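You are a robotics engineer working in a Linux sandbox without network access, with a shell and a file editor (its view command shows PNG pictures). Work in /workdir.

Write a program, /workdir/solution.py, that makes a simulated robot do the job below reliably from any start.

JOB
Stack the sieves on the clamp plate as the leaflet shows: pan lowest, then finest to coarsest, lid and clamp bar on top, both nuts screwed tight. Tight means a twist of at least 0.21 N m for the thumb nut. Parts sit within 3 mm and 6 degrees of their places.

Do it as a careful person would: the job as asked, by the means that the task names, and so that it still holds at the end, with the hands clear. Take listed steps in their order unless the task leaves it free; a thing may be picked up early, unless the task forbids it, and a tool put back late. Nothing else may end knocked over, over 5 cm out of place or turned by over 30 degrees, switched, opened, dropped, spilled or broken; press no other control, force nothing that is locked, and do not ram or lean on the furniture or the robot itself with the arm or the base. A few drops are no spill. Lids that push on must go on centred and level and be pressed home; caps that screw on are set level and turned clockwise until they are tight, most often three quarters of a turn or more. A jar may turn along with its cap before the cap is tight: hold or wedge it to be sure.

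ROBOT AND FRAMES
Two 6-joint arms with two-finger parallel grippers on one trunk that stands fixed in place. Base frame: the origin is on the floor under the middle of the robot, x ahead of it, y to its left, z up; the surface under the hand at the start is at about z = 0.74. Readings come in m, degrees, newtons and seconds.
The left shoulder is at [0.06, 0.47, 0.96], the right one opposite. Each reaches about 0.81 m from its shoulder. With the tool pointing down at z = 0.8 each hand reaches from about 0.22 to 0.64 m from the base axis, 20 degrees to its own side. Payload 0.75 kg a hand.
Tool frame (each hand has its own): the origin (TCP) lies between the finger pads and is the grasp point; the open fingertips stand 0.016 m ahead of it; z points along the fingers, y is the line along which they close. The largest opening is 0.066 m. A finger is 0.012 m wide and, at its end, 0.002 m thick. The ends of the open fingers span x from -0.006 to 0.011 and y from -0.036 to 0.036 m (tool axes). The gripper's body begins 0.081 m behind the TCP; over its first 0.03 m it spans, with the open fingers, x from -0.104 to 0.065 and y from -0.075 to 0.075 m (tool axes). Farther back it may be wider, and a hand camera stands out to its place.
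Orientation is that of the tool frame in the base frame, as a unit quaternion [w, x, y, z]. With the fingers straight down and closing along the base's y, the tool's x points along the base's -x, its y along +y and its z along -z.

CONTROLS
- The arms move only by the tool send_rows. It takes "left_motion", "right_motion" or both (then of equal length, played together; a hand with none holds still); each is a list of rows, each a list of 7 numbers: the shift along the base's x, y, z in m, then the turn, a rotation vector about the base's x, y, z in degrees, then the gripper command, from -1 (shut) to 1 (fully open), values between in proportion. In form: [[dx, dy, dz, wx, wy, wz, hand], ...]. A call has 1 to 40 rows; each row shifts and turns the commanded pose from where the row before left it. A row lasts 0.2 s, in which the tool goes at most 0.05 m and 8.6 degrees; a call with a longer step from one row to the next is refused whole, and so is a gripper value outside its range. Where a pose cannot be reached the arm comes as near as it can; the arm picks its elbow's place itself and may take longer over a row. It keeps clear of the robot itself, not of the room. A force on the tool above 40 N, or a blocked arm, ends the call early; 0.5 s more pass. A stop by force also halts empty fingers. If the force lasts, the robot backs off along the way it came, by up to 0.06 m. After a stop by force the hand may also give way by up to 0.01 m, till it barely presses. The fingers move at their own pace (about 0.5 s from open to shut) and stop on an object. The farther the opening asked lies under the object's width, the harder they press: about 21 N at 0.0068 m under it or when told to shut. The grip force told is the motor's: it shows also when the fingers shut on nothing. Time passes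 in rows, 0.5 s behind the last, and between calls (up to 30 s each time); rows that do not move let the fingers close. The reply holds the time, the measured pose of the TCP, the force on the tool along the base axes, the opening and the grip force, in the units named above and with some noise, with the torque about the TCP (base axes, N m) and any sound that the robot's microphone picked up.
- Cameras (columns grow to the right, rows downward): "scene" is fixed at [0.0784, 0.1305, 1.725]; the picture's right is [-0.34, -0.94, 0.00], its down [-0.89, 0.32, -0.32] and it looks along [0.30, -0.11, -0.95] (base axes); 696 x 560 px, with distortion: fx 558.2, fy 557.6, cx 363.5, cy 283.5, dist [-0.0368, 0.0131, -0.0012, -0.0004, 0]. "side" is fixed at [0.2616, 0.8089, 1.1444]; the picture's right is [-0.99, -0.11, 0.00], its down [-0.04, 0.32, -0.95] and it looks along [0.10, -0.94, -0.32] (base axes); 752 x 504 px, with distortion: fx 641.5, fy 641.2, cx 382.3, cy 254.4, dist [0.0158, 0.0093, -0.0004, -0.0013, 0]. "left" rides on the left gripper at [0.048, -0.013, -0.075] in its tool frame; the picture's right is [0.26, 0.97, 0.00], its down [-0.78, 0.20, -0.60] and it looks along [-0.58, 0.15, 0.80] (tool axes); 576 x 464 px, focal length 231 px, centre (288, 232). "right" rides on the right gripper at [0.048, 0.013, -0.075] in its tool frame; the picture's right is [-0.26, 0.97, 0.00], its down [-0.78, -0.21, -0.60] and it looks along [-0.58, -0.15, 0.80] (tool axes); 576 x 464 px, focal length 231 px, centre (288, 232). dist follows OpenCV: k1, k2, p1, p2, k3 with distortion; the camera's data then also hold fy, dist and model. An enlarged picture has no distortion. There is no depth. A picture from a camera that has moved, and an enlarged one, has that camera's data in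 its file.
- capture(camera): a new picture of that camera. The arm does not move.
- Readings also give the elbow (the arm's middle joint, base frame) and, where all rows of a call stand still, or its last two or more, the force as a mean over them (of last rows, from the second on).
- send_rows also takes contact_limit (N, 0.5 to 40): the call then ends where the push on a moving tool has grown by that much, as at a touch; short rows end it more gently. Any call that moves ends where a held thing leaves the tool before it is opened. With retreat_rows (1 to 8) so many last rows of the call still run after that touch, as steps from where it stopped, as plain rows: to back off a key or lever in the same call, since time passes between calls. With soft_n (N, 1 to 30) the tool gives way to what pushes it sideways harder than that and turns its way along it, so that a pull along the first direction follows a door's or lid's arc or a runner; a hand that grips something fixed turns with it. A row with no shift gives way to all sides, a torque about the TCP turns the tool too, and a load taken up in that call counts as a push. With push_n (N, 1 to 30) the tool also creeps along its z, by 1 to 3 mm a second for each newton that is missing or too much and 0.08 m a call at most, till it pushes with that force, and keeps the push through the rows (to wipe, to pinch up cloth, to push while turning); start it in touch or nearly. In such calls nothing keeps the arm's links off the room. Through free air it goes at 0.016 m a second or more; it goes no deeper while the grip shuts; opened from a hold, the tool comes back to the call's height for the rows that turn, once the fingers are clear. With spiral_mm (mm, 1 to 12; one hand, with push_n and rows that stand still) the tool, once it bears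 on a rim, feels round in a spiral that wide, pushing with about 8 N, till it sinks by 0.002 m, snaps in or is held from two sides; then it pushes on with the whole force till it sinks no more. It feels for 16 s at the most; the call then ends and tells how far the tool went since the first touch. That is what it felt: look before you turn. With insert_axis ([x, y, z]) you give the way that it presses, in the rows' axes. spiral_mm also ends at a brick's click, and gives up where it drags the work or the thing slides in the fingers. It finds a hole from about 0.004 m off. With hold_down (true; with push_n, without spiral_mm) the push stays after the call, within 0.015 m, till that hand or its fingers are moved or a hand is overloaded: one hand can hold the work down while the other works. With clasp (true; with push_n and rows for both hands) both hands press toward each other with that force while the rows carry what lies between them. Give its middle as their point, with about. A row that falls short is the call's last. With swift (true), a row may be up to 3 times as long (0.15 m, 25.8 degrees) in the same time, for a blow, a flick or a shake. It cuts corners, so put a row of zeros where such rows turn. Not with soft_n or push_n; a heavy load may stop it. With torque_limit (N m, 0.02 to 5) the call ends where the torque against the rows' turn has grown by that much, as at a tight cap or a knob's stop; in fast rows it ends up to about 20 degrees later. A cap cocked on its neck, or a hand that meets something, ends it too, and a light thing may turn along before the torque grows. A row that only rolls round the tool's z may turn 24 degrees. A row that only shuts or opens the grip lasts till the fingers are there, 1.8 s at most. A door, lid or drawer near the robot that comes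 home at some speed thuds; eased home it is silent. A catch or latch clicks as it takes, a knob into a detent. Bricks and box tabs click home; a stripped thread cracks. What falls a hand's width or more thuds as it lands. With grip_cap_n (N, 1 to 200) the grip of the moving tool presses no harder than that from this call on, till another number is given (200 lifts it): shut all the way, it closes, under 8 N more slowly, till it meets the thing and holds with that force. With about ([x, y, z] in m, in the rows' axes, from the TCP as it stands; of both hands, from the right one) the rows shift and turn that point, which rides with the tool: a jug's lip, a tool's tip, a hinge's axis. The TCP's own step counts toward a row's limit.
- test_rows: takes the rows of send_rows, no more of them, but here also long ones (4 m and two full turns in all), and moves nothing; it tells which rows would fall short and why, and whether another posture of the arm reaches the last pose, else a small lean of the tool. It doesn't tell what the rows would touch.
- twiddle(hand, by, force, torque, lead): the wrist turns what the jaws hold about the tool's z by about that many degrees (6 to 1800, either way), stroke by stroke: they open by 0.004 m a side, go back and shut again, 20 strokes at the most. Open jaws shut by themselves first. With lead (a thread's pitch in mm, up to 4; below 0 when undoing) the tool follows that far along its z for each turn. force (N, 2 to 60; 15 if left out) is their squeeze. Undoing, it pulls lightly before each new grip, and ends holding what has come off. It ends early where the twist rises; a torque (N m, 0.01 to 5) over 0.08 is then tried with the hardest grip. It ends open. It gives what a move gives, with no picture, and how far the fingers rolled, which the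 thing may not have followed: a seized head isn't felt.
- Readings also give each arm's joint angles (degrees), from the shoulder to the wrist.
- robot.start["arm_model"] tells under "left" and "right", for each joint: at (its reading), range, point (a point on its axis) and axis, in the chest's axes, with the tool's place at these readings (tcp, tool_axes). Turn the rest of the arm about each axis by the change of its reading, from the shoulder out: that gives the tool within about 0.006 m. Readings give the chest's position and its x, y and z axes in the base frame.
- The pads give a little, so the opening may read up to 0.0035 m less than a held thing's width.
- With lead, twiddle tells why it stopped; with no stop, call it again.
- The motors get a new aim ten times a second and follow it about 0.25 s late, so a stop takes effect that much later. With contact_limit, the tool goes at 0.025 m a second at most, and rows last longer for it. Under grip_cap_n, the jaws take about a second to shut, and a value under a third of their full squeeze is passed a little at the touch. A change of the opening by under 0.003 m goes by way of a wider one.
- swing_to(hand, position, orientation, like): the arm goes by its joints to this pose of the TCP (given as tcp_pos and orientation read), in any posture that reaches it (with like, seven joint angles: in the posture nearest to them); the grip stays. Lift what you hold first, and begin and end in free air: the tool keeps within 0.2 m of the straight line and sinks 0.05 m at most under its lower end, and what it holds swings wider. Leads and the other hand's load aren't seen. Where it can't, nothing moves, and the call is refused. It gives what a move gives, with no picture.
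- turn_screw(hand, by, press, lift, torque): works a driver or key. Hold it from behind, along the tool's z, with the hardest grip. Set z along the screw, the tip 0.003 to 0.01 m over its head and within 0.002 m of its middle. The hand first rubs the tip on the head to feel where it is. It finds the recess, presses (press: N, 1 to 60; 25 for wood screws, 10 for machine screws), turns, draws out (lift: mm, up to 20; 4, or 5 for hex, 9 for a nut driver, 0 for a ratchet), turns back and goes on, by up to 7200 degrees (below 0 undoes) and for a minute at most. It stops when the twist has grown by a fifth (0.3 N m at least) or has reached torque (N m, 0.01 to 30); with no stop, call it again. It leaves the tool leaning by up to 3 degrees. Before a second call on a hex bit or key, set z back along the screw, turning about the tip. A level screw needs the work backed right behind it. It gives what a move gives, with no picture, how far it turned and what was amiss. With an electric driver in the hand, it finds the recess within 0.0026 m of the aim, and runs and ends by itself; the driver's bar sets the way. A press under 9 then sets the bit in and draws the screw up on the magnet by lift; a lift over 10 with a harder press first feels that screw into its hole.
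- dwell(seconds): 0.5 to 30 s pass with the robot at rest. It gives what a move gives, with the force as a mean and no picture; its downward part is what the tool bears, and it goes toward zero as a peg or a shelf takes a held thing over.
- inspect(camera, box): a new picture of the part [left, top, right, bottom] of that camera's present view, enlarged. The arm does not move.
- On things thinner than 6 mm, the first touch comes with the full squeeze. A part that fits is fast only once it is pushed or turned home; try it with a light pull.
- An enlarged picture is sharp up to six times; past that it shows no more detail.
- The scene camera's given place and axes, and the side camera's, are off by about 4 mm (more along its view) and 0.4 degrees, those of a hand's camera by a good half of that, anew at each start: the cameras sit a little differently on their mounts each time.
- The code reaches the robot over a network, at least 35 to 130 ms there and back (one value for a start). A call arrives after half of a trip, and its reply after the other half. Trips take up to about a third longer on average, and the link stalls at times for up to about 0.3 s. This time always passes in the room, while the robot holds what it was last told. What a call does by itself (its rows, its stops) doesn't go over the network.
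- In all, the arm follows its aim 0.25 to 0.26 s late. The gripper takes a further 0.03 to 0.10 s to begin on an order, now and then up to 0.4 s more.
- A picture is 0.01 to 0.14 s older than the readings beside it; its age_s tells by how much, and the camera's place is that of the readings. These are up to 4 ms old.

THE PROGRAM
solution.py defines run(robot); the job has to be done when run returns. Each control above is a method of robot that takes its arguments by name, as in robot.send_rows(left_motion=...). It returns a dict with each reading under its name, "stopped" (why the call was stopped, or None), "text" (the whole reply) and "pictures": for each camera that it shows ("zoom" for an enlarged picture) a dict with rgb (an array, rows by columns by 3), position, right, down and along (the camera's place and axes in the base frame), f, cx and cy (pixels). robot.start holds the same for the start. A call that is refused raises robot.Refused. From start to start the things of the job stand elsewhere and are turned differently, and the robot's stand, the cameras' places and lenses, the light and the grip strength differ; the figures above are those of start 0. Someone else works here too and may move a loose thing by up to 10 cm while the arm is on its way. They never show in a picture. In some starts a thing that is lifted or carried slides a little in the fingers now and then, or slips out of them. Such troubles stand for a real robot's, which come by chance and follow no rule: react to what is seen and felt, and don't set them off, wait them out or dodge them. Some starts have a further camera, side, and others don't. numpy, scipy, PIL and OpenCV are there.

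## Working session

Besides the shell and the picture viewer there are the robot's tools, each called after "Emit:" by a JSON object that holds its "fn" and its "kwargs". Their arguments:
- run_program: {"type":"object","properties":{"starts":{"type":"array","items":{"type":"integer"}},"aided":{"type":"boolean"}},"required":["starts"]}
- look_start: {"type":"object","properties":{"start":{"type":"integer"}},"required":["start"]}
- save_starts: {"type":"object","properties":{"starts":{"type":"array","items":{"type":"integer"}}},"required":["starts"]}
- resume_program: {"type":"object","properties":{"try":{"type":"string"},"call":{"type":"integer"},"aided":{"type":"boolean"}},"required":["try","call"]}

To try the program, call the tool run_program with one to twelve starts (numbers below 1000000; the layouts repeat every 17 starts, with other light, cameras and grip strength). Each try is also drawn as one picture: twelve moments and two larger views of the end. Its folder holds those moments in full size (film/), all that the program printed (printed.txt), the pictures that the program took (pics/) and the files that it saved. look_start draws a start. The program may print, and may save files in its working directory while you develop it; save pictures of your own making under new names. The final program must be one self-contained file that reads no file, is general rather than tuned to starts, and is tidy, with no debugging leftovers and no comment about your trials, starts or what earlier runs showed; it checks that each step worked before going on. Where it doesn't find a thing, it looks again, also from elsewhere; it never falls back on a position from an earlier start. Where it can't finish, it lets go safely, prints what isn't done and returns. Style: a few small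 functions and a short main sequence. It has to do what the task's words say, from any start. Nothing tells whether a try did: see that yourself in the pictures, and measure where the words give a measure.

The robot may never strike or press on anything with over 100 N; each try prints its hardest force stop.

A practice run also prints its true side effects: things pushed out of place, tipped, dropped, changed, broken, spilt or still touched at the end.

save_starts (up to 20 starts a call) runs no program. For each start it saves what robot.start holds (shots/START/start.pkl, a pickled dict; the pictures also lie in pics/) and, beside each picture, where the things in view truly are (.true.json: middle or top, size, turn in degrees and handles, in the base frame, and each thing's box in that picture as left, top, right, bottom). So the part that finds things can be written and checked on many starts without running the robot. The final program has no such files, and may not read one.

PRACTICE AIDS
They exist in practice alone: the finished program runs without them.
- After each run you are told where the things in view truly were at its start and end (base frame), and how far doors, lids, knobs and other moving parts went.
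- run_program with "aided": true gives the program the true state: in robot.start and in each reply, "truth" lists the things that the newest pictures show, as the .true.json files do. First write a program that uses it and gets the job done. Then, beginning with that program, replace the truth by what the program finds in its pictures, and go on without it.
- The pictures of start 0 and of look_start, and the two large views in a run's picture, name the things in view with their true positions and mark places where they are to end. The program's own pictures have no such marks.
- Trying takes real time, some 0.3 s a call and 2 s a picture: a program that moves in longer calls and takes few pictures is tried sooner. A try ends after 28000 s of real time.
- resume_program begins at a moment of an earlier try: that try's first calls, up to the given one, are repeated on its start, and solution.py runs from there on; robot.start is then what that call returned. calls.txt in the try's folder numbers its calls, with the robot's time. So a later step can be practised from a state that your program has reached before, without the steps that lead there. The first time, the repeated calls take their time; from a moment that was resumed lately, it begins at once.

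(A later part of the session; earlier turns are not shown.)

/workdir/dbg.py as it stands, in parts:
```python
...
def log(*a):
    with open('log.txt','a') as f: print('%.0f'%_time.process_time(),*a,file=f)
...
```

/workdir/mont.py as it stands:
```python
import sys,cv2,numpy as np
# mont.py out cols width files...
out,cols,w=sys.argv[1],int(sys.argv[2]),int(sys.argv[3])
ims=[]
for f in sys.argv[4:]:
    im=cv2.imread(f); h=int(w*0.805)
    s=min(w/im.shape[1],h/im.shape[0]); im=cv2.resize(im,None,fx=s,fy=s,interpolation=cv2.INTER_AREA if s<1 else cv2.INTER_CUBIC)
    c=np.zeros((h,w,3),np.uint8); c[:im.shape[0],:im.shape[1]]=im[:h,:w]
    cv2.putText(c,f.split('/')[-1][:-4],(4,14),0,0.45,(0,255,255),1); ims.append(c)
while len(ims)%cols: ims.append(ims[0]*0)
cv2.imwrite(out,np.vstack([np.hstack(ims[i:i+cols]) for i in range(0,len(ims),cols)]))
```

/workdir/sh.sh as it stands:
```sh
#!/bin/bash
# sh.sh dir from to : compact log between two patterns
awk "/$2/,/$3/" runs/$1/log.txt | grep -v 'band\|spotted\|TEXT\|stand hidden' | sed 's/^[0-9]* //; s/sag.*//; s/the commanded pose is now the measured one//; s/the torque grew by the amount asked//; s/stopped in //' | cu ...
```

```bash
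cd /workdir; cat > nuts.sh <<'E'
#!/bin/bash
for d in runs/$1*; do echo "--- $d"; awk '/putting on the left nut/,0' $d/log.txt | grep '#####\|twist\|HALT\|TROUBLE\| gap \|stroke' | sed 's/^[0-9]* //; s/##### state[0-9]*.pkl/\n#/; s/t= None.*//; s/HALT stopped in row \([0-9]*\).*torque.*/T\1/; s/putting on the//; s/0000000000[0-9]*//; s/gap \(\[.*\]\) counted /\1/' | cut -c1-150 | tr '\n' ' ' | sed 's/ #/\n#/g'; echo; done
E
chmod +x nuts.sh; ./nuts.sh 041_start115; ./nuts.sh 041_start125; ./nuts.sh 041_start118; ./sh.sh 041_start115 'putting on the left nut' 'TROUBLE the right nut isn' 90
```

```text
--- runs/041_start115

#  left nut  stroke right 15 35. [0.3 0.7 7.0]7.5 [-6.3 3.5 5.5]5.8 [-10.5 6.8 4.4]4.1 [-10.7 6.8 2.7]2.4 [-10.9 6.7 1.3]0.9 
#  right nut  TROUBLE the right nut doesn't sit properly attempt>put_on>place TROUBLE the right nut isn't where it was attempt>put_on>place>fetch>pick>look_at TROUBLE the right nut isn't where it was attempt>put_on>place>fetch>pick>look_at TROUBLE the right nut isn't where it was attempt>put_on>place>fetch>pick>look_at TROUBLE the right nut isn't where it was attempt>put_on>place>fetch>pick>look_at TROUBLE the right nut isn't where it was attempt>put_on>place>fetch>pick>look_at 
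# end t= 1208.1 22:17:30 
--- runs/041_start125

#  left nut  stroke left 15 45.0 [-1.6 0.2 7.5]7.5 [-1.8 -0.6 6.3]5.8 [-1.6 -0.4 4.5]4.1 [-1.5 -0.3 2.8]2.4 [-1.6 0.1 1.3]1.0 
#  right nut  stroke right 21 35. [1.9 0.1 8.2]7.5 [1.6 -0.1 6.4]5.7 [1.8 -0.0 4.8]4.0 [1.7 -0.1 2.7]2.3 [1.6 -0.0 1.6]0.9 
# snugging the right nut  stroke right 21 35. twist 0.22 T3 [2.6 0.6 -0.0]0.9 
# tightening the left nut  stroke left 15 45.0 twist 0.22 T6 twist 0.28 T7 twist 0.34 T7 [15.8 5.2 0.3]1.0 
# tightening the right nut  stroke right 21 35. twist 0.22 T3 twist 0.28 T3 twist 0.34 T3 [7.3 4.1 -0.2]0.9 
# end t= 1652.8 22:32:12 
--- runs/041_start118

#  left nut  stroke left 24 35. [-0.5 -0.1 7.0]7.5 [-1.1 0.2 5.5]5.9 [-1.3 0.3 3.9]4.3 [-1.0 0.5 2.7]2.7 [-1.1 0.8 1.2]1.1 
#  right nut  stroke right 23 35. [0.2 0.2 7.2]7.5 [0.7 0.5 5.4]6.0 [0.6 0.5 3.8]4.5 [0.7 0.4 2.5]2.9 [0.4 0.3 1.1]1.4 [0.6 0.3 0.4]1.0 
# snugging the right nut  stroke right 23 35. twist 0.22 T6 [-0.2 -0.3 -0.6]1.0 
# tightening the left nut  stroke left 24 35. twist 0.22 T6 twist 0.28 T9 twist 0.34 [1.2 1.5 -0.2]1.1 
# tightening the right nut  stroke right 23 35. twist 0.22 T7 twist 0.28 T7 twist 0.34 T8 [-0.6 0.5 -0.6]1.0 
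# end t= 1910.3 22:44:13 
##### state346.pkl putting on the left nut t= None 21:59:58;== left nut 1.92 right 35
d098 0.73 [-0.5 0.3 0.1 1.2 -0.9 -0.0] ERR thumb  [2.0 -16.3 0.5] tilt 0.1/0
d099 0.75 [0.1 0.2 -0.3 -0.0 -0.1 0.0] ERR thumb  [2.1 -16.2 0.2] tilt 0.0/0;at grasp [-0.1 -0.3 -0.4 -0.1 0.0 -0.2];shut [0.2 0.1 0.2 -0.1 -0.2 -0.3] 0.0285 33.3
d100 0.88 [1.2 -0.3 0.4 -0.0 -0.2 0.0] ERR thumb  [2.0 -16.8 -0.4] tilt 0.5/1
d101 sight 0.80 [-0.6 0.4 -0.4 0.0 -0.0 -0.0] vague 0.49 
d102 0.91 [0.2 0.1 -0.2 -0.0 -0.1 0.0] ERR thumb  [2.4 -15.2 -0.1] tilt 0.4/1;above [0.9 0.5 7.6 -0.1 -0.1 -0.2];[0.9 0.5 7.6];[-0.5 0.2 5.7];[0.8 0.1 2.7];[1.2 1.0 -0.7];start thread 30
d103 0.78 [-1.1 -0.2 0.1 -0.3 0.3 -0.0] ERR thumb  [2.3 -16.2 -0.5] tilt 0.2/0;left [0.8 -0.1 -0.6] 0.2;stroke right 15 35.00000000000003
d104 sight 0.89 [0.0 0.1 0.1 -0.0 0.0 -0.0] vague 0.81 
d105 0.78 [-0.7 0.6 0.0 0.4 0.1 -0.0] ERR thumb  [1.6 -15.6 -0.4] tilt 0.2/0
d106 0.86 [0.2 0.2 -0.0 -0.1 0.0 0.0] ERR thumb  [1.8 -15.4 -0.5] tilt 0.2/0;gap [0.3 0.7 7.0] counted 7.5
d107 0.85 [-6.6 2.9 0.2 -0.0 -0.0 -0.0] ERR thumb  [2.2 -15.6 0.0] tilt 0.2/0;gap [-6.3 3.5 5.5] counted 5.8
d108 0.87 [-4.3 3.3 0.5 0.0 0.0 -0.0] ERR thumb  [2.0 -16.3 -0.1] tilt 0.2/0;gap [-10.5 6.8 4.4] counted 4.1
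d109 0.86 [-0.1 -0.1 0.1 -0.1 0.0 0.0] ERR thumb  [1.8 -16.3 0.2] tilt 0.2/0;gap [-10.7 6.8 2.7] counted 2.4
d110 0.87 [-0.2 -0.1 -0.0 -0.0 -0.0 0.0] ERR thumb  [1.6 -16.4 -0.2] tilt 0.2/0;gap [-10.9 6.7 1.3] counted 0.9
##### state525.pkl putting on the right nut t= None 22:14:22;== right nut 2.24 right 20
d111 0.71 [-0.5 -1.2 -1.8 -0.2 -0.5 -0.1] ERR thumb  [2.3 -16.9 -1.4] tilt 14.9/15
d112 0.71 [0.4 -0.2 -0.1 -0.3 -0.0 -0.0] ERR thumb  [2.7 -17.0 -1.5] tilt 14.6/15;at grasp [-0.5 0.5 0.3 0.1 -0.2 0.1];shut [-0.1 0.7 0.6 0.2 -0.2 0.3] 0.029 33.1
d113 0.82 [0.4 0.7 0.2 0.5 -0.0 -0.0] ERR thumb  [2.2 -16.9 -0.9] tilt 15.1/15
d114 sight 0.56 [1.5 -4.4 -0.2 -0.6 -0.2 -0.0] vague 1.01 
d115 0.81 [-0.0 -0.0 -0.0 -0.1 -0.0 0.0] ERR thumb  [3.7 -20.5 -0.9] tilt 0.5/0;above [-0.3 -0.5 8.5 -0.1 -0.2 -0.2];[-0.3 -0.5 8.5];[-1.9 -1.0 8.1];[0.9 0.8 7.8];[0.6 1.0 5.7];[-0.9 -0.3 3.0];[0.8 0.7 2.4];[0.9 0.7 2.3];[0.7 0.4 2.2];[-0.7 -0.5 1.2];[-0.8 -0.4 1.2];[-0.8 -0.4 1.2];start thread 50
d116 0.76 [0.6 -0.3 -1.1 -0.4 1.0 -0.0] ERR thumb  [-0.5 -20.6 -1.2] tilt 0.4/0;left [-3.2 2.5 -1.3] 0.4;TROUBLE the right nut doesn't sit properly attempt>put_on>place
d117 0.72 [-6.3 6.7 0.7 -0.4 -0.4 5.3];stand moved 17.26811249233862
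d118 0.66 [2.9 0.5 0.2 0.0 0.0 0.0] ERR sieve  [95.2 -42.0 -26.3] tilt 0.0/0;== right nut 1.34 right 55;relay 1.5429503274722147 None
d119 0.02 [-0.1 0.1 0.1 -0.1 -0.6 -0.0] ERR sieve  [95.1 -41.8 -26.2] tilt 0.5/0;TROUBLE the right nut isn't where it was attempt>put_on>place>fetch>pick>look_at;
```

```bash
cd /workdir/runs/041_start115; python3 ../../mont.py /workdir/v/m.jpg 3 620 d106.jpg d108.jpg d114.jpg d116.jpg d117.jpg d118.jpg; grep -n '^r' trace.txt | awk -F'|' '{print $1,"|",$4,"|",$5}' | sed -n '150,185p'
```

```text
223:r 34.05 38.68 100.43 66.39 36.49 -109.52  |  1.11 0.63 0.54  |  4.89 2.29 7.79 0.24 -1.81 -0.57
224:r 34.18 38.59 100.41 66.39 36.49 -109.52  |  1.38 0.11 -0.01  |  4.62 2.13 7.66 0.21 -1.73 -0.61
225:r 34.16 38.58 100.51 66.39 36.49 -109.52  |  0.97 1.22 -0.00  |  4.27 2.11 7.66 0.15 -1.68 -0.59
226:r 34.25 35.11 100.69 62.72 37.56 -104.62  |  0.78 -0.30 -2.47  |  4.03 1.80 7.66 0.11 -1.63 -0.58
227:r 34.24 23.59 97.96 48.93 45.57 -86.42  |  2.28 0.54 -2.84  |  4.03 1.80 7.66 0.11 -1.63 -0.58
228:r 29.77 27.40 74.00 39.39 63.31 -73.43  |  2.20 0.53 -2.52  |  1.98 1.32 10.22 0.38 -1.71 -0.58
229:r 26.61 39.99 52.27 37.68 72.44 -69.96  |  0.03 0.35 -3.81  |  -0.01 0.84 12.48 0.44 -1.99 -0.35
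230:r 26.63 40.00 54.36 38.08 70.60 -71.43  |  0.47 0.45 -0.25  |  -0.03 0.52 15.92 0.52 -2.26 -0.17
231:r 26.65 40.35 54.40 38.08 70.60 -71.43  |  -0.45 -0.21 2.54  |  -0.15 0.41 15.98 0.52 -2.20 -0.20
232:r 26.66 40.66 54.05 38.08 70.60 -71.43  |  -0.53 -0.45 0.19  |  -0.15 0.41 15.98 0.52 -2.20 -0.20
233:r 26.67 40.88 54.22 38.08 70.60 -71.43  |  0.10 -0.08 2.76  |  -0.15 0.41 15.98 0.52 -2.20 -0.20
234:r 26.66 41.01 54.26 38.08 70.60 -71.43  |  -0.90 -0.68 3.10  |  -0.15 0.41 15.98 0.52 -2.20 -0.20
235:r 26.62 41.34 54.05 38.08 70.60 -71.43  |  -1.26 -0.81 2.61  |  -0.15 0.41 15.98 0.52 -2.20 -0.20
236:r 26.64 41.64 53.98 38.08 70.60 -71.43  |  -1.23 -0.87 2.05  |  -0.15 0.41 15.98 0.52 -2.20 -0.20
237:r 26.64 41.95 54.00 38.08 70.60 -71.43  |  -0.90 -0.20 1.30  |  -0.15 0.41 15.98 0.52 -2.20 -0.20
238:r 26.61 42.29 54.05 38.08 70.60 -71.43  |  -0.81 -0.10 1.74  |  -0.15 0.41 15.98 0.52 -2.20 -0.20
239:r 26.61 42.71 53.86 38.08 70.60 -71.43  |  -1.35 -0.13 2.85  |  -0.15 0.41 15.98 0.52 -2.20 -0.20
240:r 26.61 42.80 54.13 38.08 70.60 -71.43  |  -0.40 0.14 5.36  |  -0.15 0.41 15.98 0.52 -2.20 -0.20
241:r 26.55 43.06 53.82 38.08 70.60 -71.43  |  -0.93 0.28 6.34  |  -0.15 0.41 15.98 0.52 -2.20 -0.20
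242:r 26.66 41.80 50.05 37.51 74.19 -68.93  |  0.67 1.14 0.85  |  -0.15 0.41 15.98 0.52 -2.20 -0.20
243:r 25.48 26.94 71.92 39.48 69.36 -74.71  |  0.24 0.56 2.38  |  -0.49 -0.17 15.55 0.33 -2.18 -0.27
244:r 53.15 11.72 136.16 -64.22 34.85 118.18  |  -3.07 -1.73 11.04  |  -0.71 -0.67 13.41 0.14 -2.18 -0.31
245:r 53.15 11.72 136.16 -64.22 34.85 118.18  |  -0.17 -1.63 2.14  |  2.05 0.88 3.47 0.42 -0.12 -0.36
246:r 53.08 19.09 134.96 -71.82 34.28 132.53  |  -0.28 -0.30 0.80  |  2.11 1.43 2.75 0.41 0.02 -0.34
247:r 53.13 20.77 134.89 -74.22 33.88 135.43  |  -0.27 -0.39 0.62  |  2.36 1.70 2.02 0.31 0.26 -0.39
248:r 53.14 24.53 134.58 -79.38 33.11 141.58  |  0.58 0.63 1.75  |  2.46 1.84 1.80 0.26 0.24 -0.41
249:r 53.16 24.56 134.48 -79.38 33.11 141.58  |  -0.39 -0.89 -0.41  |  2.01 1.36 0.46 0.16 0.34 -0.34
250:r 53.30 19.28 134.86 -72.07 34.67 133.19  |  -1.39 -0.88 -3.36  |  2.11 1.58 0.56 0.19 0.33 -0.30
251:r 53.54 10.12 134.38 -59.31 39.05 117.60  |  -0.76 -0.82 -2.74  |  2.11 1.58 0.56 0.19 0.33 -0.30
252:r 42.53 21.51 76.30 -2.07 47.91 3.63  |  2.32 3.29 -11.26  |  2.79 2.32 3.03 0.18 0.27 0.04
253:r 42.32 35.60 56.80 -1.75 53.30 3.11  |  -0.25 -0.57 -3.34  |  0.70 -0.64 13.16 0.41 -1.15 -0.37
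254:r 39.82 30.73 64.75 0.02 50.51 0.17  |  1.33 0.00 0.18  |  0.92 -0.13 16.17 0.55 -1.51 -0.20
255:r 42.27 35.73 57.03 -1.71 53.28 3.20  |  -1.94 0.33 0.81  |  -0.28 -0.13 16.00 0.21 -1.28 -0.02
256:r 42.23 35.79 58.44 -1.65 51.54 3.04  |  0.93 -0.63 -1.42  |  1.47 -0.43 15.27 0.27 -1.18 -0.40
257:r 42.22 35.88 58.23 -1.65 51.54 3.04  |  0.65 -0.34 -1.39  |  1.24 -0.27 15.63 0.30 -1.22 -0.39
258:r 42.30 35.85 58.31 -1.65 51.54 3.04  |  1.05 -0.35 -1.10  |  1.08 -0.19 15.97 0.37 -1.22 -0.36
```

View /workdir/v/m.jpg

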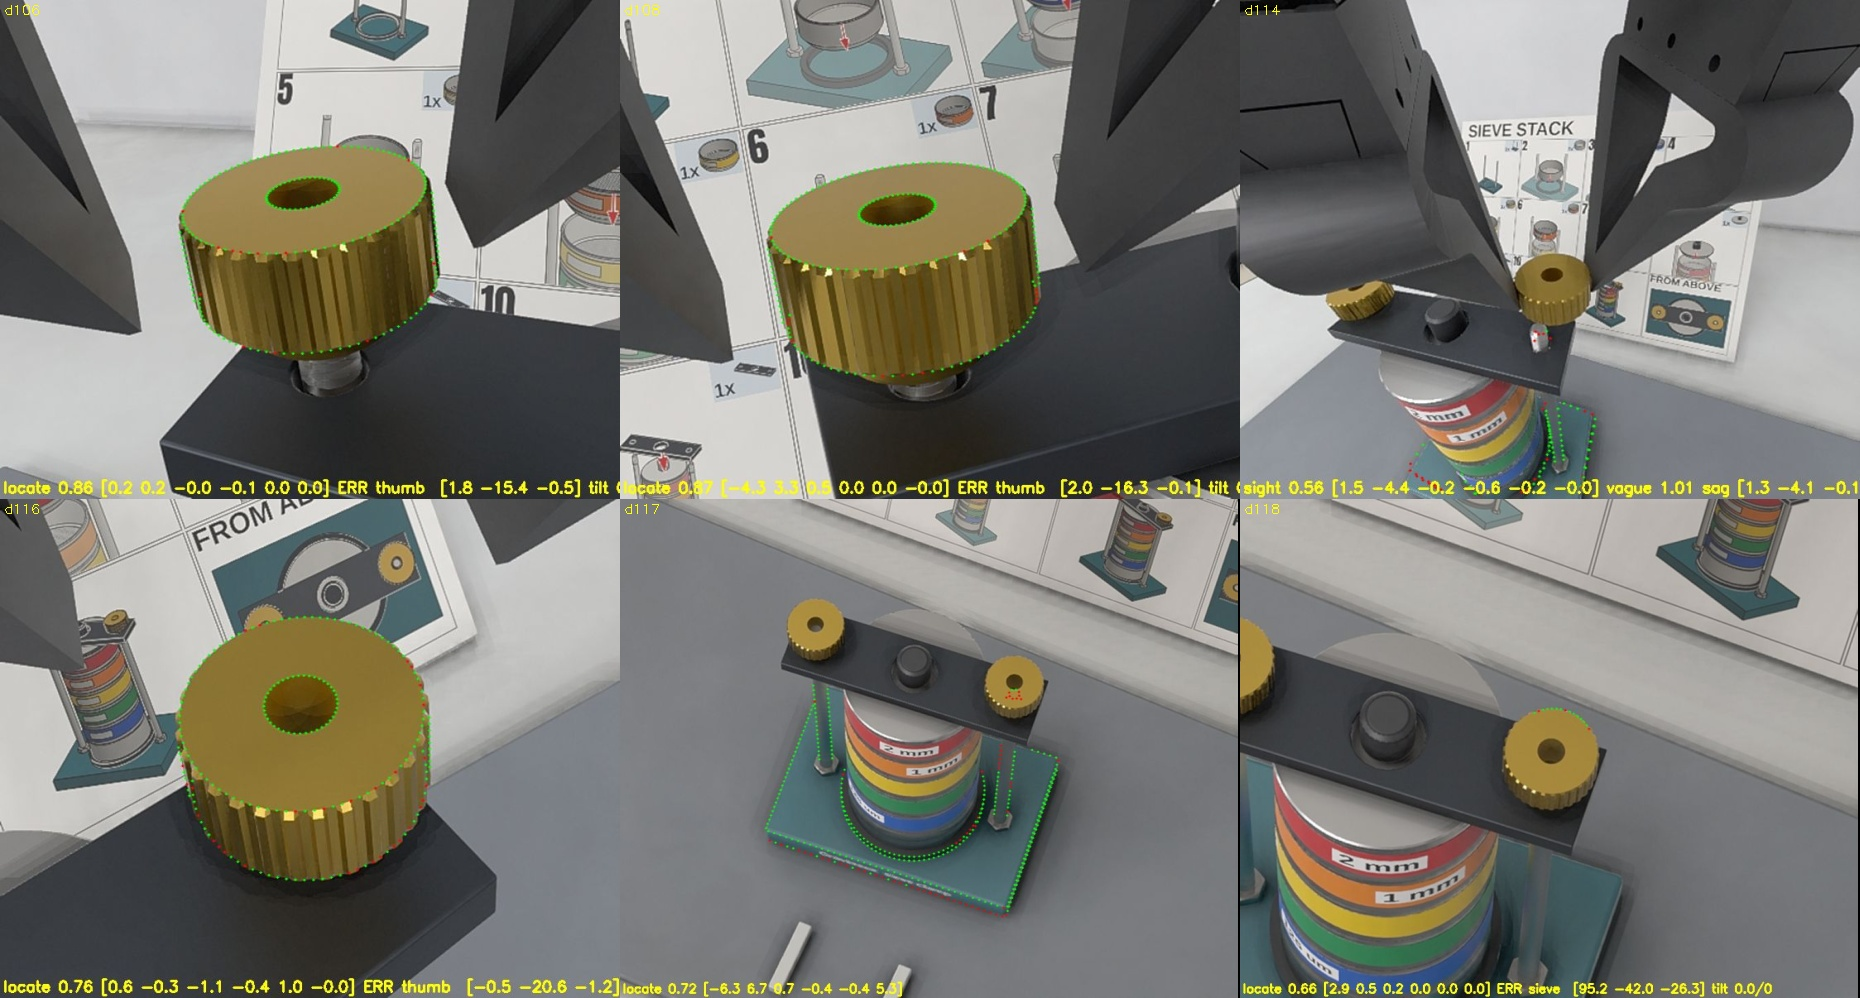

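```bash
cd /workdir/runs/041_start115; grep -n '^r' trace.txt | awk -F'|' '{print $1,"|",$3,"|",$4,"|",$5}' | sed -n '186,245p'; cd ../041_start125; grep -n '^l' trace.txt | awk -F'|' '{print $1,"|",$3,"|",$4,"|",$5}' | tail -24
```

```text
259:r 42.32 36.22 58.29 -1.65 51.54 3.04  |  -0.06 -0.07 -0.14 0.03 0.40 0.12  |  -0.10 -0.97 1.05  |  0.81 -0.10 16.25 0.42 -1.22 -0.28
260:r 42.20 36.53 58.03 -1.65 51.54 3.04  |  0.03 0.17 -0.40 -0.15 0.67 0.30  |  -0.32 -0.47 -0.27  |  0.81 -0.10 16.25 0.42 -1.22 -0.28
261:r 42.27 36.87 57.85 -1.65 51.54 3.04  |  -0.02 0.21 -0.30 -0.07 0.48 0.19  |  0.05 -0.57 -1.11  |  0.81 -0.10 16.25 0.42 -1.22 -0.28
262:r 48.48 42.52 48.39 -23.56 63.34 44.69  |  0.06 -0.08 0.03 -0.58 0.09 0.91  |  0.59 -0.93 1.32  |  0.81 -0.10 16.25 0.42 -1.22 -0.28
263:r 48.54 42.76 42.85 -23.17 68.22 43.27  |  0.24 0.33 -0.34 -0.59 0.22 0.06  |  -0.21 1.00 -0.88  |  0.81 -0.10 16.25 0.42 -1.22 -0.28
264:r 42.09 36.07 54.69 -1.34 54.99 2.41  |  -0.25 -0.12 -0.17 0.52 0.07 -0.10  |  1.04 -0.85 2.36  |  0.95 -0.79 16.85 0.76 -1.01 -0.33
265:r 41.61 25.70 70.84 -0.78 49.09 2.12  |  0.08 -0.17 -0.32 0.27 0.32 -0.01  |  -1.00 1.21 3.41  |  0.02 -0.02 14.73 0.32 -1.15 -0.17
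266:r 41.87 35.90 54.62 -0.86 55.07 2.30  |  0.01 0.23 0.40 -0.43 -0.13 0.13  |  0.28 -1.31 -5.17  |  0.92 -1.11 11.67 0.04 -1.19 -0.22
267:r 41.87 35.90 54.62 -0.86 55.07 2.30  |  -0.04 -0.02 0.11 0.25 -0.33 -0.07  |  0.28 0.59 0.03  |  0.67 0.07 16.32 0.59 -1.31 -0.14
268:r 42.18 36.34 59.21 -1.48 50.17 2.68  |  -0.00 -0.34 0.00 -0.13 0.13 -0.03  |  -0.07 -0.60 3.49  |  0.60 -0.08 16.31 0.51 -1.30 -0.15
269:r 42.22 36.39 59.10 -1.48 50.17 2.68  |  -0.05 0.19 -0.09 0.15 -0.25 -0.04  |  0.91 0.57 -1.04  |  0.64 0.29 14.17 0.49 -1.14 -0.17
270:r 34.96 43.02 47.25 24.34 64.29 -45.94  |  -0.32 0.33 -0.22 0.73 0.61 -0.10  |  -0.05 -1.32 -2.00  |  0.41 0.14 14.43 0.44 -1.14 -0.16
271:r 49.19 44.58 44.37 -25.48 67.34 49.08  |  0.48 -0.22 0.84 -1.37 -0.24 1.10  |  -1.78 0.27 -0.89  |  0.45 1.34 16.23 0.25 -1.96 -0.17
272:r 34.96 43.02 47.30 24.35 64.25 -45.97  |  -0.01 0.07 -0.53 0.06 0.43 0.10  |  -0.05 0.38 2.25  |  0.45 1.34 16.23 0.25 -1.96 -0.17
273:r 49.19 44.57 44.41 -25.49 67.30 49.11  |  0.66 -0.51 1.07 -2.10 -0.73 1.52  |  -1.18 1.17 2.45  |  0.49 1.00 14.21 0.16 -1.99 -0.25
274:r 34.96 43.02 47.34 24.36 64.21 -45.99  |  0.12 0.01 -0.07 -0.39 -0.01 0.07  |  -0.05 0.18 -0.11  |  0.49 1.00 14.21 0.16 -1.99 -0.25
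275:r 49.19 44.57 44.46 -25.50 67.25 49.13  |  0.67 -0.27 0.81 -1.37 -0.33 1.29  |  -2.98 2.07 -0.01  |  0.53 0.84 14.31 0.41 -1.77 -0.30
276:r 34.96 43.02 47.39 24.37 64.17 -46.01  |  0.11 -0.09 -0.03 0.05 -0.10 0.30  |  -0.54 1.18 1.33  |  0.53 0.84 14.31 0.41 -1.77 -0.30
277:r 49.19 44.57 44.51 -25.51 67.21 49.15  |  0.76 -0.72 1.33 -1.76 -0.94 1.02  |  -2.88 2.67 2.83  |  1.02 -0.22 13.11 0.23 -1.80 -0.14
278:r 34.96 43.02 47.43 24.38 64.12 -46.03  |  0.23 0.40 -0.62 -0.00 0.51 0.06  |  -1.64 2.28 -0.93  |  1.02 -0.22 13.11 0.23 -1.80 -0.14
279:r 34.93 43.29 46.89 24.38 64.12 -46.03  |  0.32 0.06 0.10 0.08 0.06 -0.09  |  -2.91 2.59 -1.36  |  2.50 -2.27 13.94 0.35 -2.01 -0.49
280:r 34.93 43.06 47.38 24.38 64.12 -46.03  |  0.30 -0.02 0.36 0.15 -0.50 -0.07  |  -1.88 2.90 -1.31  |  4.00 -3.60 14.64 0.39 -2.10 -0.71
281:r 34.95 42.77 47.98 24.38 64.12 -46.03  |  0.13 0.17 0.38 0.31 -0.60 -0.17  |  -0.57 1.91 -3.24  |  4.87 -4.94 15.25 0.31 -2.07 -0.78
282:r 34.91 42.72 48.11 24.38 64.12 -46.03  |  0.15 0.18 -0.10 -0.03 0.01 -0.07  |  -0.83 1.36 -1.38  |  5.14 -5.85 16.78 0.20 -2.12 -0.79
283:r 49.19 44.57 44.56 -25.52 67.17 49.17  |  0.87 -0.38 1.31 -1.36 -0.24 1.43  |  -5.58 2.37 -2.22  |  5.36 -6.21 17.15 0.23 -2.12 -0.84
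284:r 34.96 43.02 47.48 24.39 64.08 -46.05  |  0.20 -0.02 -0.36 -0.16 0.51 0.27  |  -1.84 1.17 1.72  |  5.36 -6.21 17.15 0.23 -2.12 -0.84
285:r 49.19 44.57 44.61 -25.52 67.12 49.20  |  0.73 -0.66 1.38 -1.61 -0.91 1.46  |  -3.08 2.48 1.52  |  7.02 -7.26 15.60 0.36 -2.24 -1.01
286:r 34.96 43.02 47.53 24.40 64.04 -46.07  |  0.24 -0.18 -0.21 -0.03 0.27 0.32  |  -2.04 1.87 2.96  |  7.02 -7.26 15.60 0.36 -2.24 -1.01
287:r 34.95 43.16 47.24 24.40 64.04 -46.07  |  0.32 -0.29 0.02 0.06 0.00 -0.01  |  -2.61 2.75 3.14  |  8.86 -8.95 12.94 0.27 -2.28 -1.08
288:r 34.94 43.03 47.53 24.40 64.04 -46.07  |  0.27 -0.09 0.28 0.21 -0.40 0.10  |  -1.86 2.74 -0.06  |  10.47 -10.65 11.00 0.15 -2.16 -1.29
289:r 34.92 42.83 47.97 24.40 64.04 -46.07  |  0.24 0.19 -0.30 0.24 -0.18 -0.06  |  -0.91 3.34 0.50  |  11.23 -11.78 11.03 0.03 -2.17 -1.30
290:r 34.90 42.94 47.75 24.40 64.04 -46.07  |  0.25 -0.05 0.18 0.16 -0.32 -0.11  |  -1.60 2.53 -0.06  |  11.63 -13.24 10.81 -0.12 -2.12 -1.39
291:r 49.19 44.57 44.66 -25.53 67.08 49.22  |  0.77 -0.43 1.44 -1.37 -0.92 1.16  |  -3.98 3.18 -1.74  |  12.23 -14.19 10.83 -0.20 -2.08 -1.47
292:r 35.60 41.87 49.63 24.31 62.91 -45.85  |  -0.59 0.27 -0.01 -0.38 0.11 -0.35  |  4.72 -5.86 -3.59  |  12.23 -14.19 10.83 -0.20 -2.08 -1.47
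293:r 35.70 41.90 49.49 24.31 62.91 -45.85  |  -0.64 0.21 -0.15 -0.21 0.01 -0.03  |  5.45 -5.53 -1.65  |  7.98 -8.92 14.06 0.31 -1.98 -1.24
294:r 35.66 41.87 49.60 24.31 62.91 -45.85  |  -0.26 -0.09 -0.17 -0.07 0.05 0.09  |  2.29 -2.09 1.91  |  3.08 -3.95 15.55 0.51 -1.92 -0.70
295:r 35.62 41.90 49.57 24.31 62.91 -45.85  |  -0.18 -0.27 0.43 -0.05 -0.37 0.11  |  1.40 -1.90 0.54  |  2.04 -3.00 14.68 0.48 -1.84 -0.56
296:r 49.90 43.87 45.95 -25.93 66.86 50.20  |  0.40 -0.31 0.70 -1.41 -0.33 1.25  |  -0.74 0.05 1.19  |  1.61 -2.42 14.51 0.46 -1.81 -0.44
297:r 35.60 41.88 49.67 24.32 62.87 -45.87  |  -0.06 -0.10 -0.03 -0.06 0.08 0.27  |  0.32 -0.66 1.15  |  1.61 -2.42 14.51 0.46 -1.81 -0.44
298:r 49.90 43.87 46.00 -25.94 66.82 50.22  |  0.44 -0.29 0.73 -1.48 -0.48 1.11  |  -0.64 0.55 1.03  |  1.32 -1.82 13.48 0.43 -1.87 -0.21
299:r 35.60 41.88 49.71 24.33 62.83 -45.89  |  -0.03 0.47 -0.63 0.01 0.16 -0.03  |  1.32 0.74 -1.11  |  1.32 -1.82 13.48 0.43 -1.87 -0.21
300:r 49.90 43.87 46.05 -25.95 66.77 50.24  |  0.76 -0.56 1.57 -1.62 -0.76 1.67  |  -3.94 1.85 -0.93  |  0.13 -2.49 14.48 0.42 -1.85 -0.27
301:r 35.60 41.88 49.75 24.34 62.79 -45.91  |  0.04 -0.20 0.40 0.30 -0.20 -0.10  |  -1.18 0.54 0.13  |  0.13 -2.49 14.48 0.42 -1.85 -0.27
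302:r 49.90 43.87 46.09 -25.96 66.73 50.27  |  0.80 -0.72 1.57 -1.66 -0.72 1.43  |  -4.24 1.96 0.81  |  1.19 -2.98 14.36 0.23 -1.97 -0.29
303:r 35.60 41.88 49.80 24.35 62.75 -45.93  |  0.29 0.38 -0.76 -0.18 0.62 0.23  |  -1.77 2.54 -0.12  |  1.19 -2.98 14.36 0.23 -1.97 -0.29
304:r 35.61 42.18 49.14 24.35 62.75 -45.93  |  0.39 0.07 -0.21 -0.24 0.39 -0.02  |  -3.14 2.47 -0.24  |  2.79 -5.26 14.47 0.42 -2.12 -0.62
305:r 35.64 42.07 49.37 24.35 62.75 -45.93  |  0.28 0.03 0.20 0.34 -0.40 -0.00  |  -1.95 3.23 -0.70  |  4.36 -6.50 14.59 0.58 -2.13 -0.91
306:r 35.53 41.70 50.25 24.35 62.75 -45.93  |  0.33 0.03 0.28 -0.06 -0.59 0.30  |  -1.34 2.83 -1.51  |  5.29 -8.05 14.92 0.42 -2.17 -0.96
307:r 49.90 43.87 46.14 -25.97 66.69 50.29  |  0.77 -0.49 1.54 -1.20 -0.55 1.42  |  -5.24 2.16 -2.44  |  5.87 -9.28 15.58 0.37 -2.15 -0.89
308:r 35.60 41.88 49.84 24.36 62.71 -45.95  |  0.17 -0.42 0.33 0.10 0.03 0.03  |  -2.37 0.94 2.52  |  5.87 -9.28 15.58 0.37 -2.15 -0.89
309:r 35.57 41.90 49.83 24.36 62.71 -45.95  |  0.25 0.23 -0.70 0.14 0.53 -0.01  |  -1.92 2.96 1.62  |  8.01 -10.12 13.31 0.26 -2.16 -1.03
310:r 35.53 42.15 49.32 24.36 62.71 -45.95  |  0.43 -0.01 -0.23 -0.19 0.33 0.35  |  -3.34 3.10 0.96  |  8.94 -11.56 12.53 0.20 -2.21 -1.26
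311:r 35.63 42.04 49.48 24.36 62.71 -45.95  |  0.35 0.06 -0.02 0.10 -0.23 0.36  |  -2.07 3.44 -0.10  |  10.89 -13.36 11.96 0.28 -2.29 -1.43
312:r 35.59 41.77 50.09 24.36 62.71 -45.95  |  0.21 0.01 0.11 0.31 -0.37 -0.26  |  -1.26 2.71 -0.03  |  11.93 -15.09 12.02 0.17 -2.35 -1.40
313:r 35.54 41.71 50.26 24.36 62.71 -45.95  |  0.14 0.12 -0.24 0.27 0.13 -0.22  |  -1.27 2.08 0.43  |  12.40 -16.10 12.03 0.04 -2.30 -1.50
314:r 49.90 43.87 46.19 -25.98 66.65 50.31  |  0.77 -0.75 2.01 -1.51 -1.17 1.33  |  -4.44 2.26 -1.40  |  12.79 -16.74 11.89 -0.01 -2.31 -1.62
315:r 35.60 41.89 49.88 24.37 62.66 -45.98  |  0.15 -0.15 0.67 0.18 -0.41 -0.17  |  -1.87 0.94 -2.04  |  12.79 -16.74 11.89 -0.01 -2.31 -1.62
316:r 49.90 43.87 46.23 -25.98 66.61 50.33  |  0.83 -0.06 0.70 -1.55 -0.43 1.43  |  -3.44 3.56 -1.16  |  14.48 -17.59 13.73 -0.05 -2.43 -1.71
317:r 36.15 41.43 50.66 24.19 62.15 -45.56  |  -0.52 0.10 -0.47 -0.50 0.44 -0.04  |  4.58 -5.13 0.79  |  14.48 -17.59 13.73 -0.05 -2.43 -1.71
318:r 36.26 41.62 50.16 24.19 62.15 -45.56  |  -0.52 -0.09 0.05 -0.19 -0.20 -0.05  |  4.68 -4.55 0.72  |  10.36 -12.97 13.02 0.34 -2.17 -1.45
523:l -45.44 36.45 61.22 2.42 39.86 4.07  |  -0.17 -0.31 1.07 -0.01 -0.24 -0.08  |  -3.54 0.72 -3.97  |  -5.05 -0.06 7.89 -0.40 -1.29 0.67
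524:l -43.17 40.14 59.38 0.92 38.14 6.39  |  0.04 -0.12 0.15 0.02 0.07 -0.04  |  -0.17 0.83 0.16  |  -2.67 -0.54 10.55 -0.62 -1.56 0.76
525:l -50.93 46.04 48.58 36.04 53.32 -45.95  |  -0.19 0.06 0.15 0.84 -0.23 -0.34  |  -0.06 -0.95 0.02  |  -2.59 -0.97 10.47 -0.65 -1.60 0.72
526:l -36.76 45.71 49.15 -27.17 52.58 48.73  |  -0.03 0.26 -0.45 -0.55 0.55 0.65  |  -1.56 -1.62 -0.08  |  -2.53 -0.12 10.45 -0.91 -1.07 0.87
527:l -50.93 46.04 48.58 36.04 53.32 -45.95  |  -0.06 0.31 -0.59 -0.21 0.31 0.11  |  -0.06 -1.15 -0.18  |  -2.53 -0.12 10.45 -0.91 -1.07 0.87
528:l -36.76 45.71 49.15 -27.17 52.58 48.73  |  0.02 -0.09 0.18 -0.91 0.53 1.01  |  -3.06 -0.82 0.12  |  -2.48 0.92 10.61 -0.84 -1.18 0.81
529:l -50.93 46.04 48.58 36.04 53.32 -45.95  |  -0.03 -0.08 0.50 0.05 -0.38 -0.14  |  -0.76 -0.25 -2.08  |  -2.48 0.92 10.61 -0.84 -1.18 0.81
530:l -36.76 45.71 49.15 -27.17 52.58 48.73  |  0.04 0.55 -0.88 -0.18 1.27 0.31  |  -1.56 -0.32 -1.98  |  -1.80 1.15 12.48 -0.85 -1.25 0.96
531:l -50.93 46.04 48.58 36.04 53.32 -45.95  |  0.16 -0.37 0.13 0.02 -0.19 0.09  |  1.24 1.15 3.62  |  -1.80 1.15 12.48 -0.85 -1.25 0.96
532:l -50.92 45.96 48.77 36.04 53.32 -45.95  |  0.12 0.08 0.24 -0.15 -0.35 -0.03  |  0.58 0.31 -2.40  |  -2.92 0.11 9.22 -0.65 -1.01 0.97
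533:l -36.76 45.71 49.15 -27.17 52.58 48.73  |  -0.04 0.43 -0.54 0.04 0.91 -0.16  |  -1.66 -0.32 -2.68  |  -3.10 0.02 9.97 -0.62 -1.05 0.99
534:l -50.93 46.04 48.58 36.04 53.32 -45.95  |  -0.09 0.45 -0.72 0.03 0.57 0.07  |  0.14 -0.55 -0.88  |  -3.10 0.02 9.97 -0.62 -1.05 0.99
535:l -36.76 45.71 49.15 -27.17 52.58 48.73  |  0.04 0.52 -0.80 -0.73 0.84 0.18  |  -1.26 -1.72 -0.78  |  -3.22 0.51 10.76 -0.83 -1.12 0.81
536:l -50.93 46.04 48.58 36.04 53.32 -45.95  |  0.06 -0.00 0.09 -0.40 -0.01 0.33  |  -0.46 0.15 -1.28  |  -3.22 0.51 10.76 -0.83 -1.12 0.81
537:l -36.76 45.71 49.15 -27.17 52.58 48.73  |  0.10 0.36 -0.55 -0.73 0.77 -0.33  |  -1.16 -0.82 -0.58  |  -2.81 0.38 11.91 -0.87 -1.41 0.94
538:l -50.93 46.04 48.58 36.04 53.32 -45.95  |  0.04 -0.31 0.33 -0.25 -0.36 0.29  |  -0.46 -0.35 1.32  |  -2.81 0.38 11.91 -0.87 -1.41 0.94
539:l -50.93 46.04 48.58 36.04 53.32 -45.95  |  -0.40 1.13 -1.70 0.14 1.28 0.17  |  -1.06 -3.05 -2.68  |  0.00 0.00 3.00 0.00 0.00 0.00
540:l -51.09 46.63 47.35 36.04 53.32 -45.95  |  0.08 0.29 -0.35 0.25 0.47 -0.01  |  1.27 1.67 -1.16  |  0.95 2.75 5.41 -0.55 -0.11 -0.20
541:l -51.04 46.26 48.17 36.04 53.32 -45.95  |  0.07 -0.37 0.18 0.09 -0.08 0.19  |  0.47 0.91 3.27  |  0.57 2.25 5.76 -0.67 -0.11 -0.31
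542:l -50.94 46.01 48.68 36.04 53.32 -45.95  |  -0.08 -0.11 -0.20 -0.07 0.43 0.17  |  -0.77 0.15 1.94  |  0.37 1.86 4.36 -0.67 -0.00 -0.26
543:l -50.93 46.04 48.58 36.04 53.32 -45.95  |  -0.30 0.97 -1.88 0.42 1.62 0.40  |  0.24 -1.25 0.52  |  0.00 0.00 3.00 0.00 0.00 0.00
544:l -45.11 24.52 76.64 12.19 36.74 -10.17  |  -0.09 0.69 -1.36 0.07 1.00 -0.33  |  1.84 -2.14 0.65  |  0.00 0.00 3.00 0.00 0.00 0.00
545:l 13.84 -25.37 118.78 4.16 89.07 17.14  |  0.68 -0.99 -1.94 -0.25 1.57 1.05  |  -0.46 1.64 13.81  |  -1.65 1.92 2.42 -0.10 -0.24 -0.31
546:l 13.84 -25.37 118.78 4.16 89.07 17.14  |  -0.27 -0.16 -0.02 0.07 0.59 -0.49  |  -1.86 -1.26 0.81  |  -1.24 0.44 -10.01 -0.14 0.96 -0.09
```

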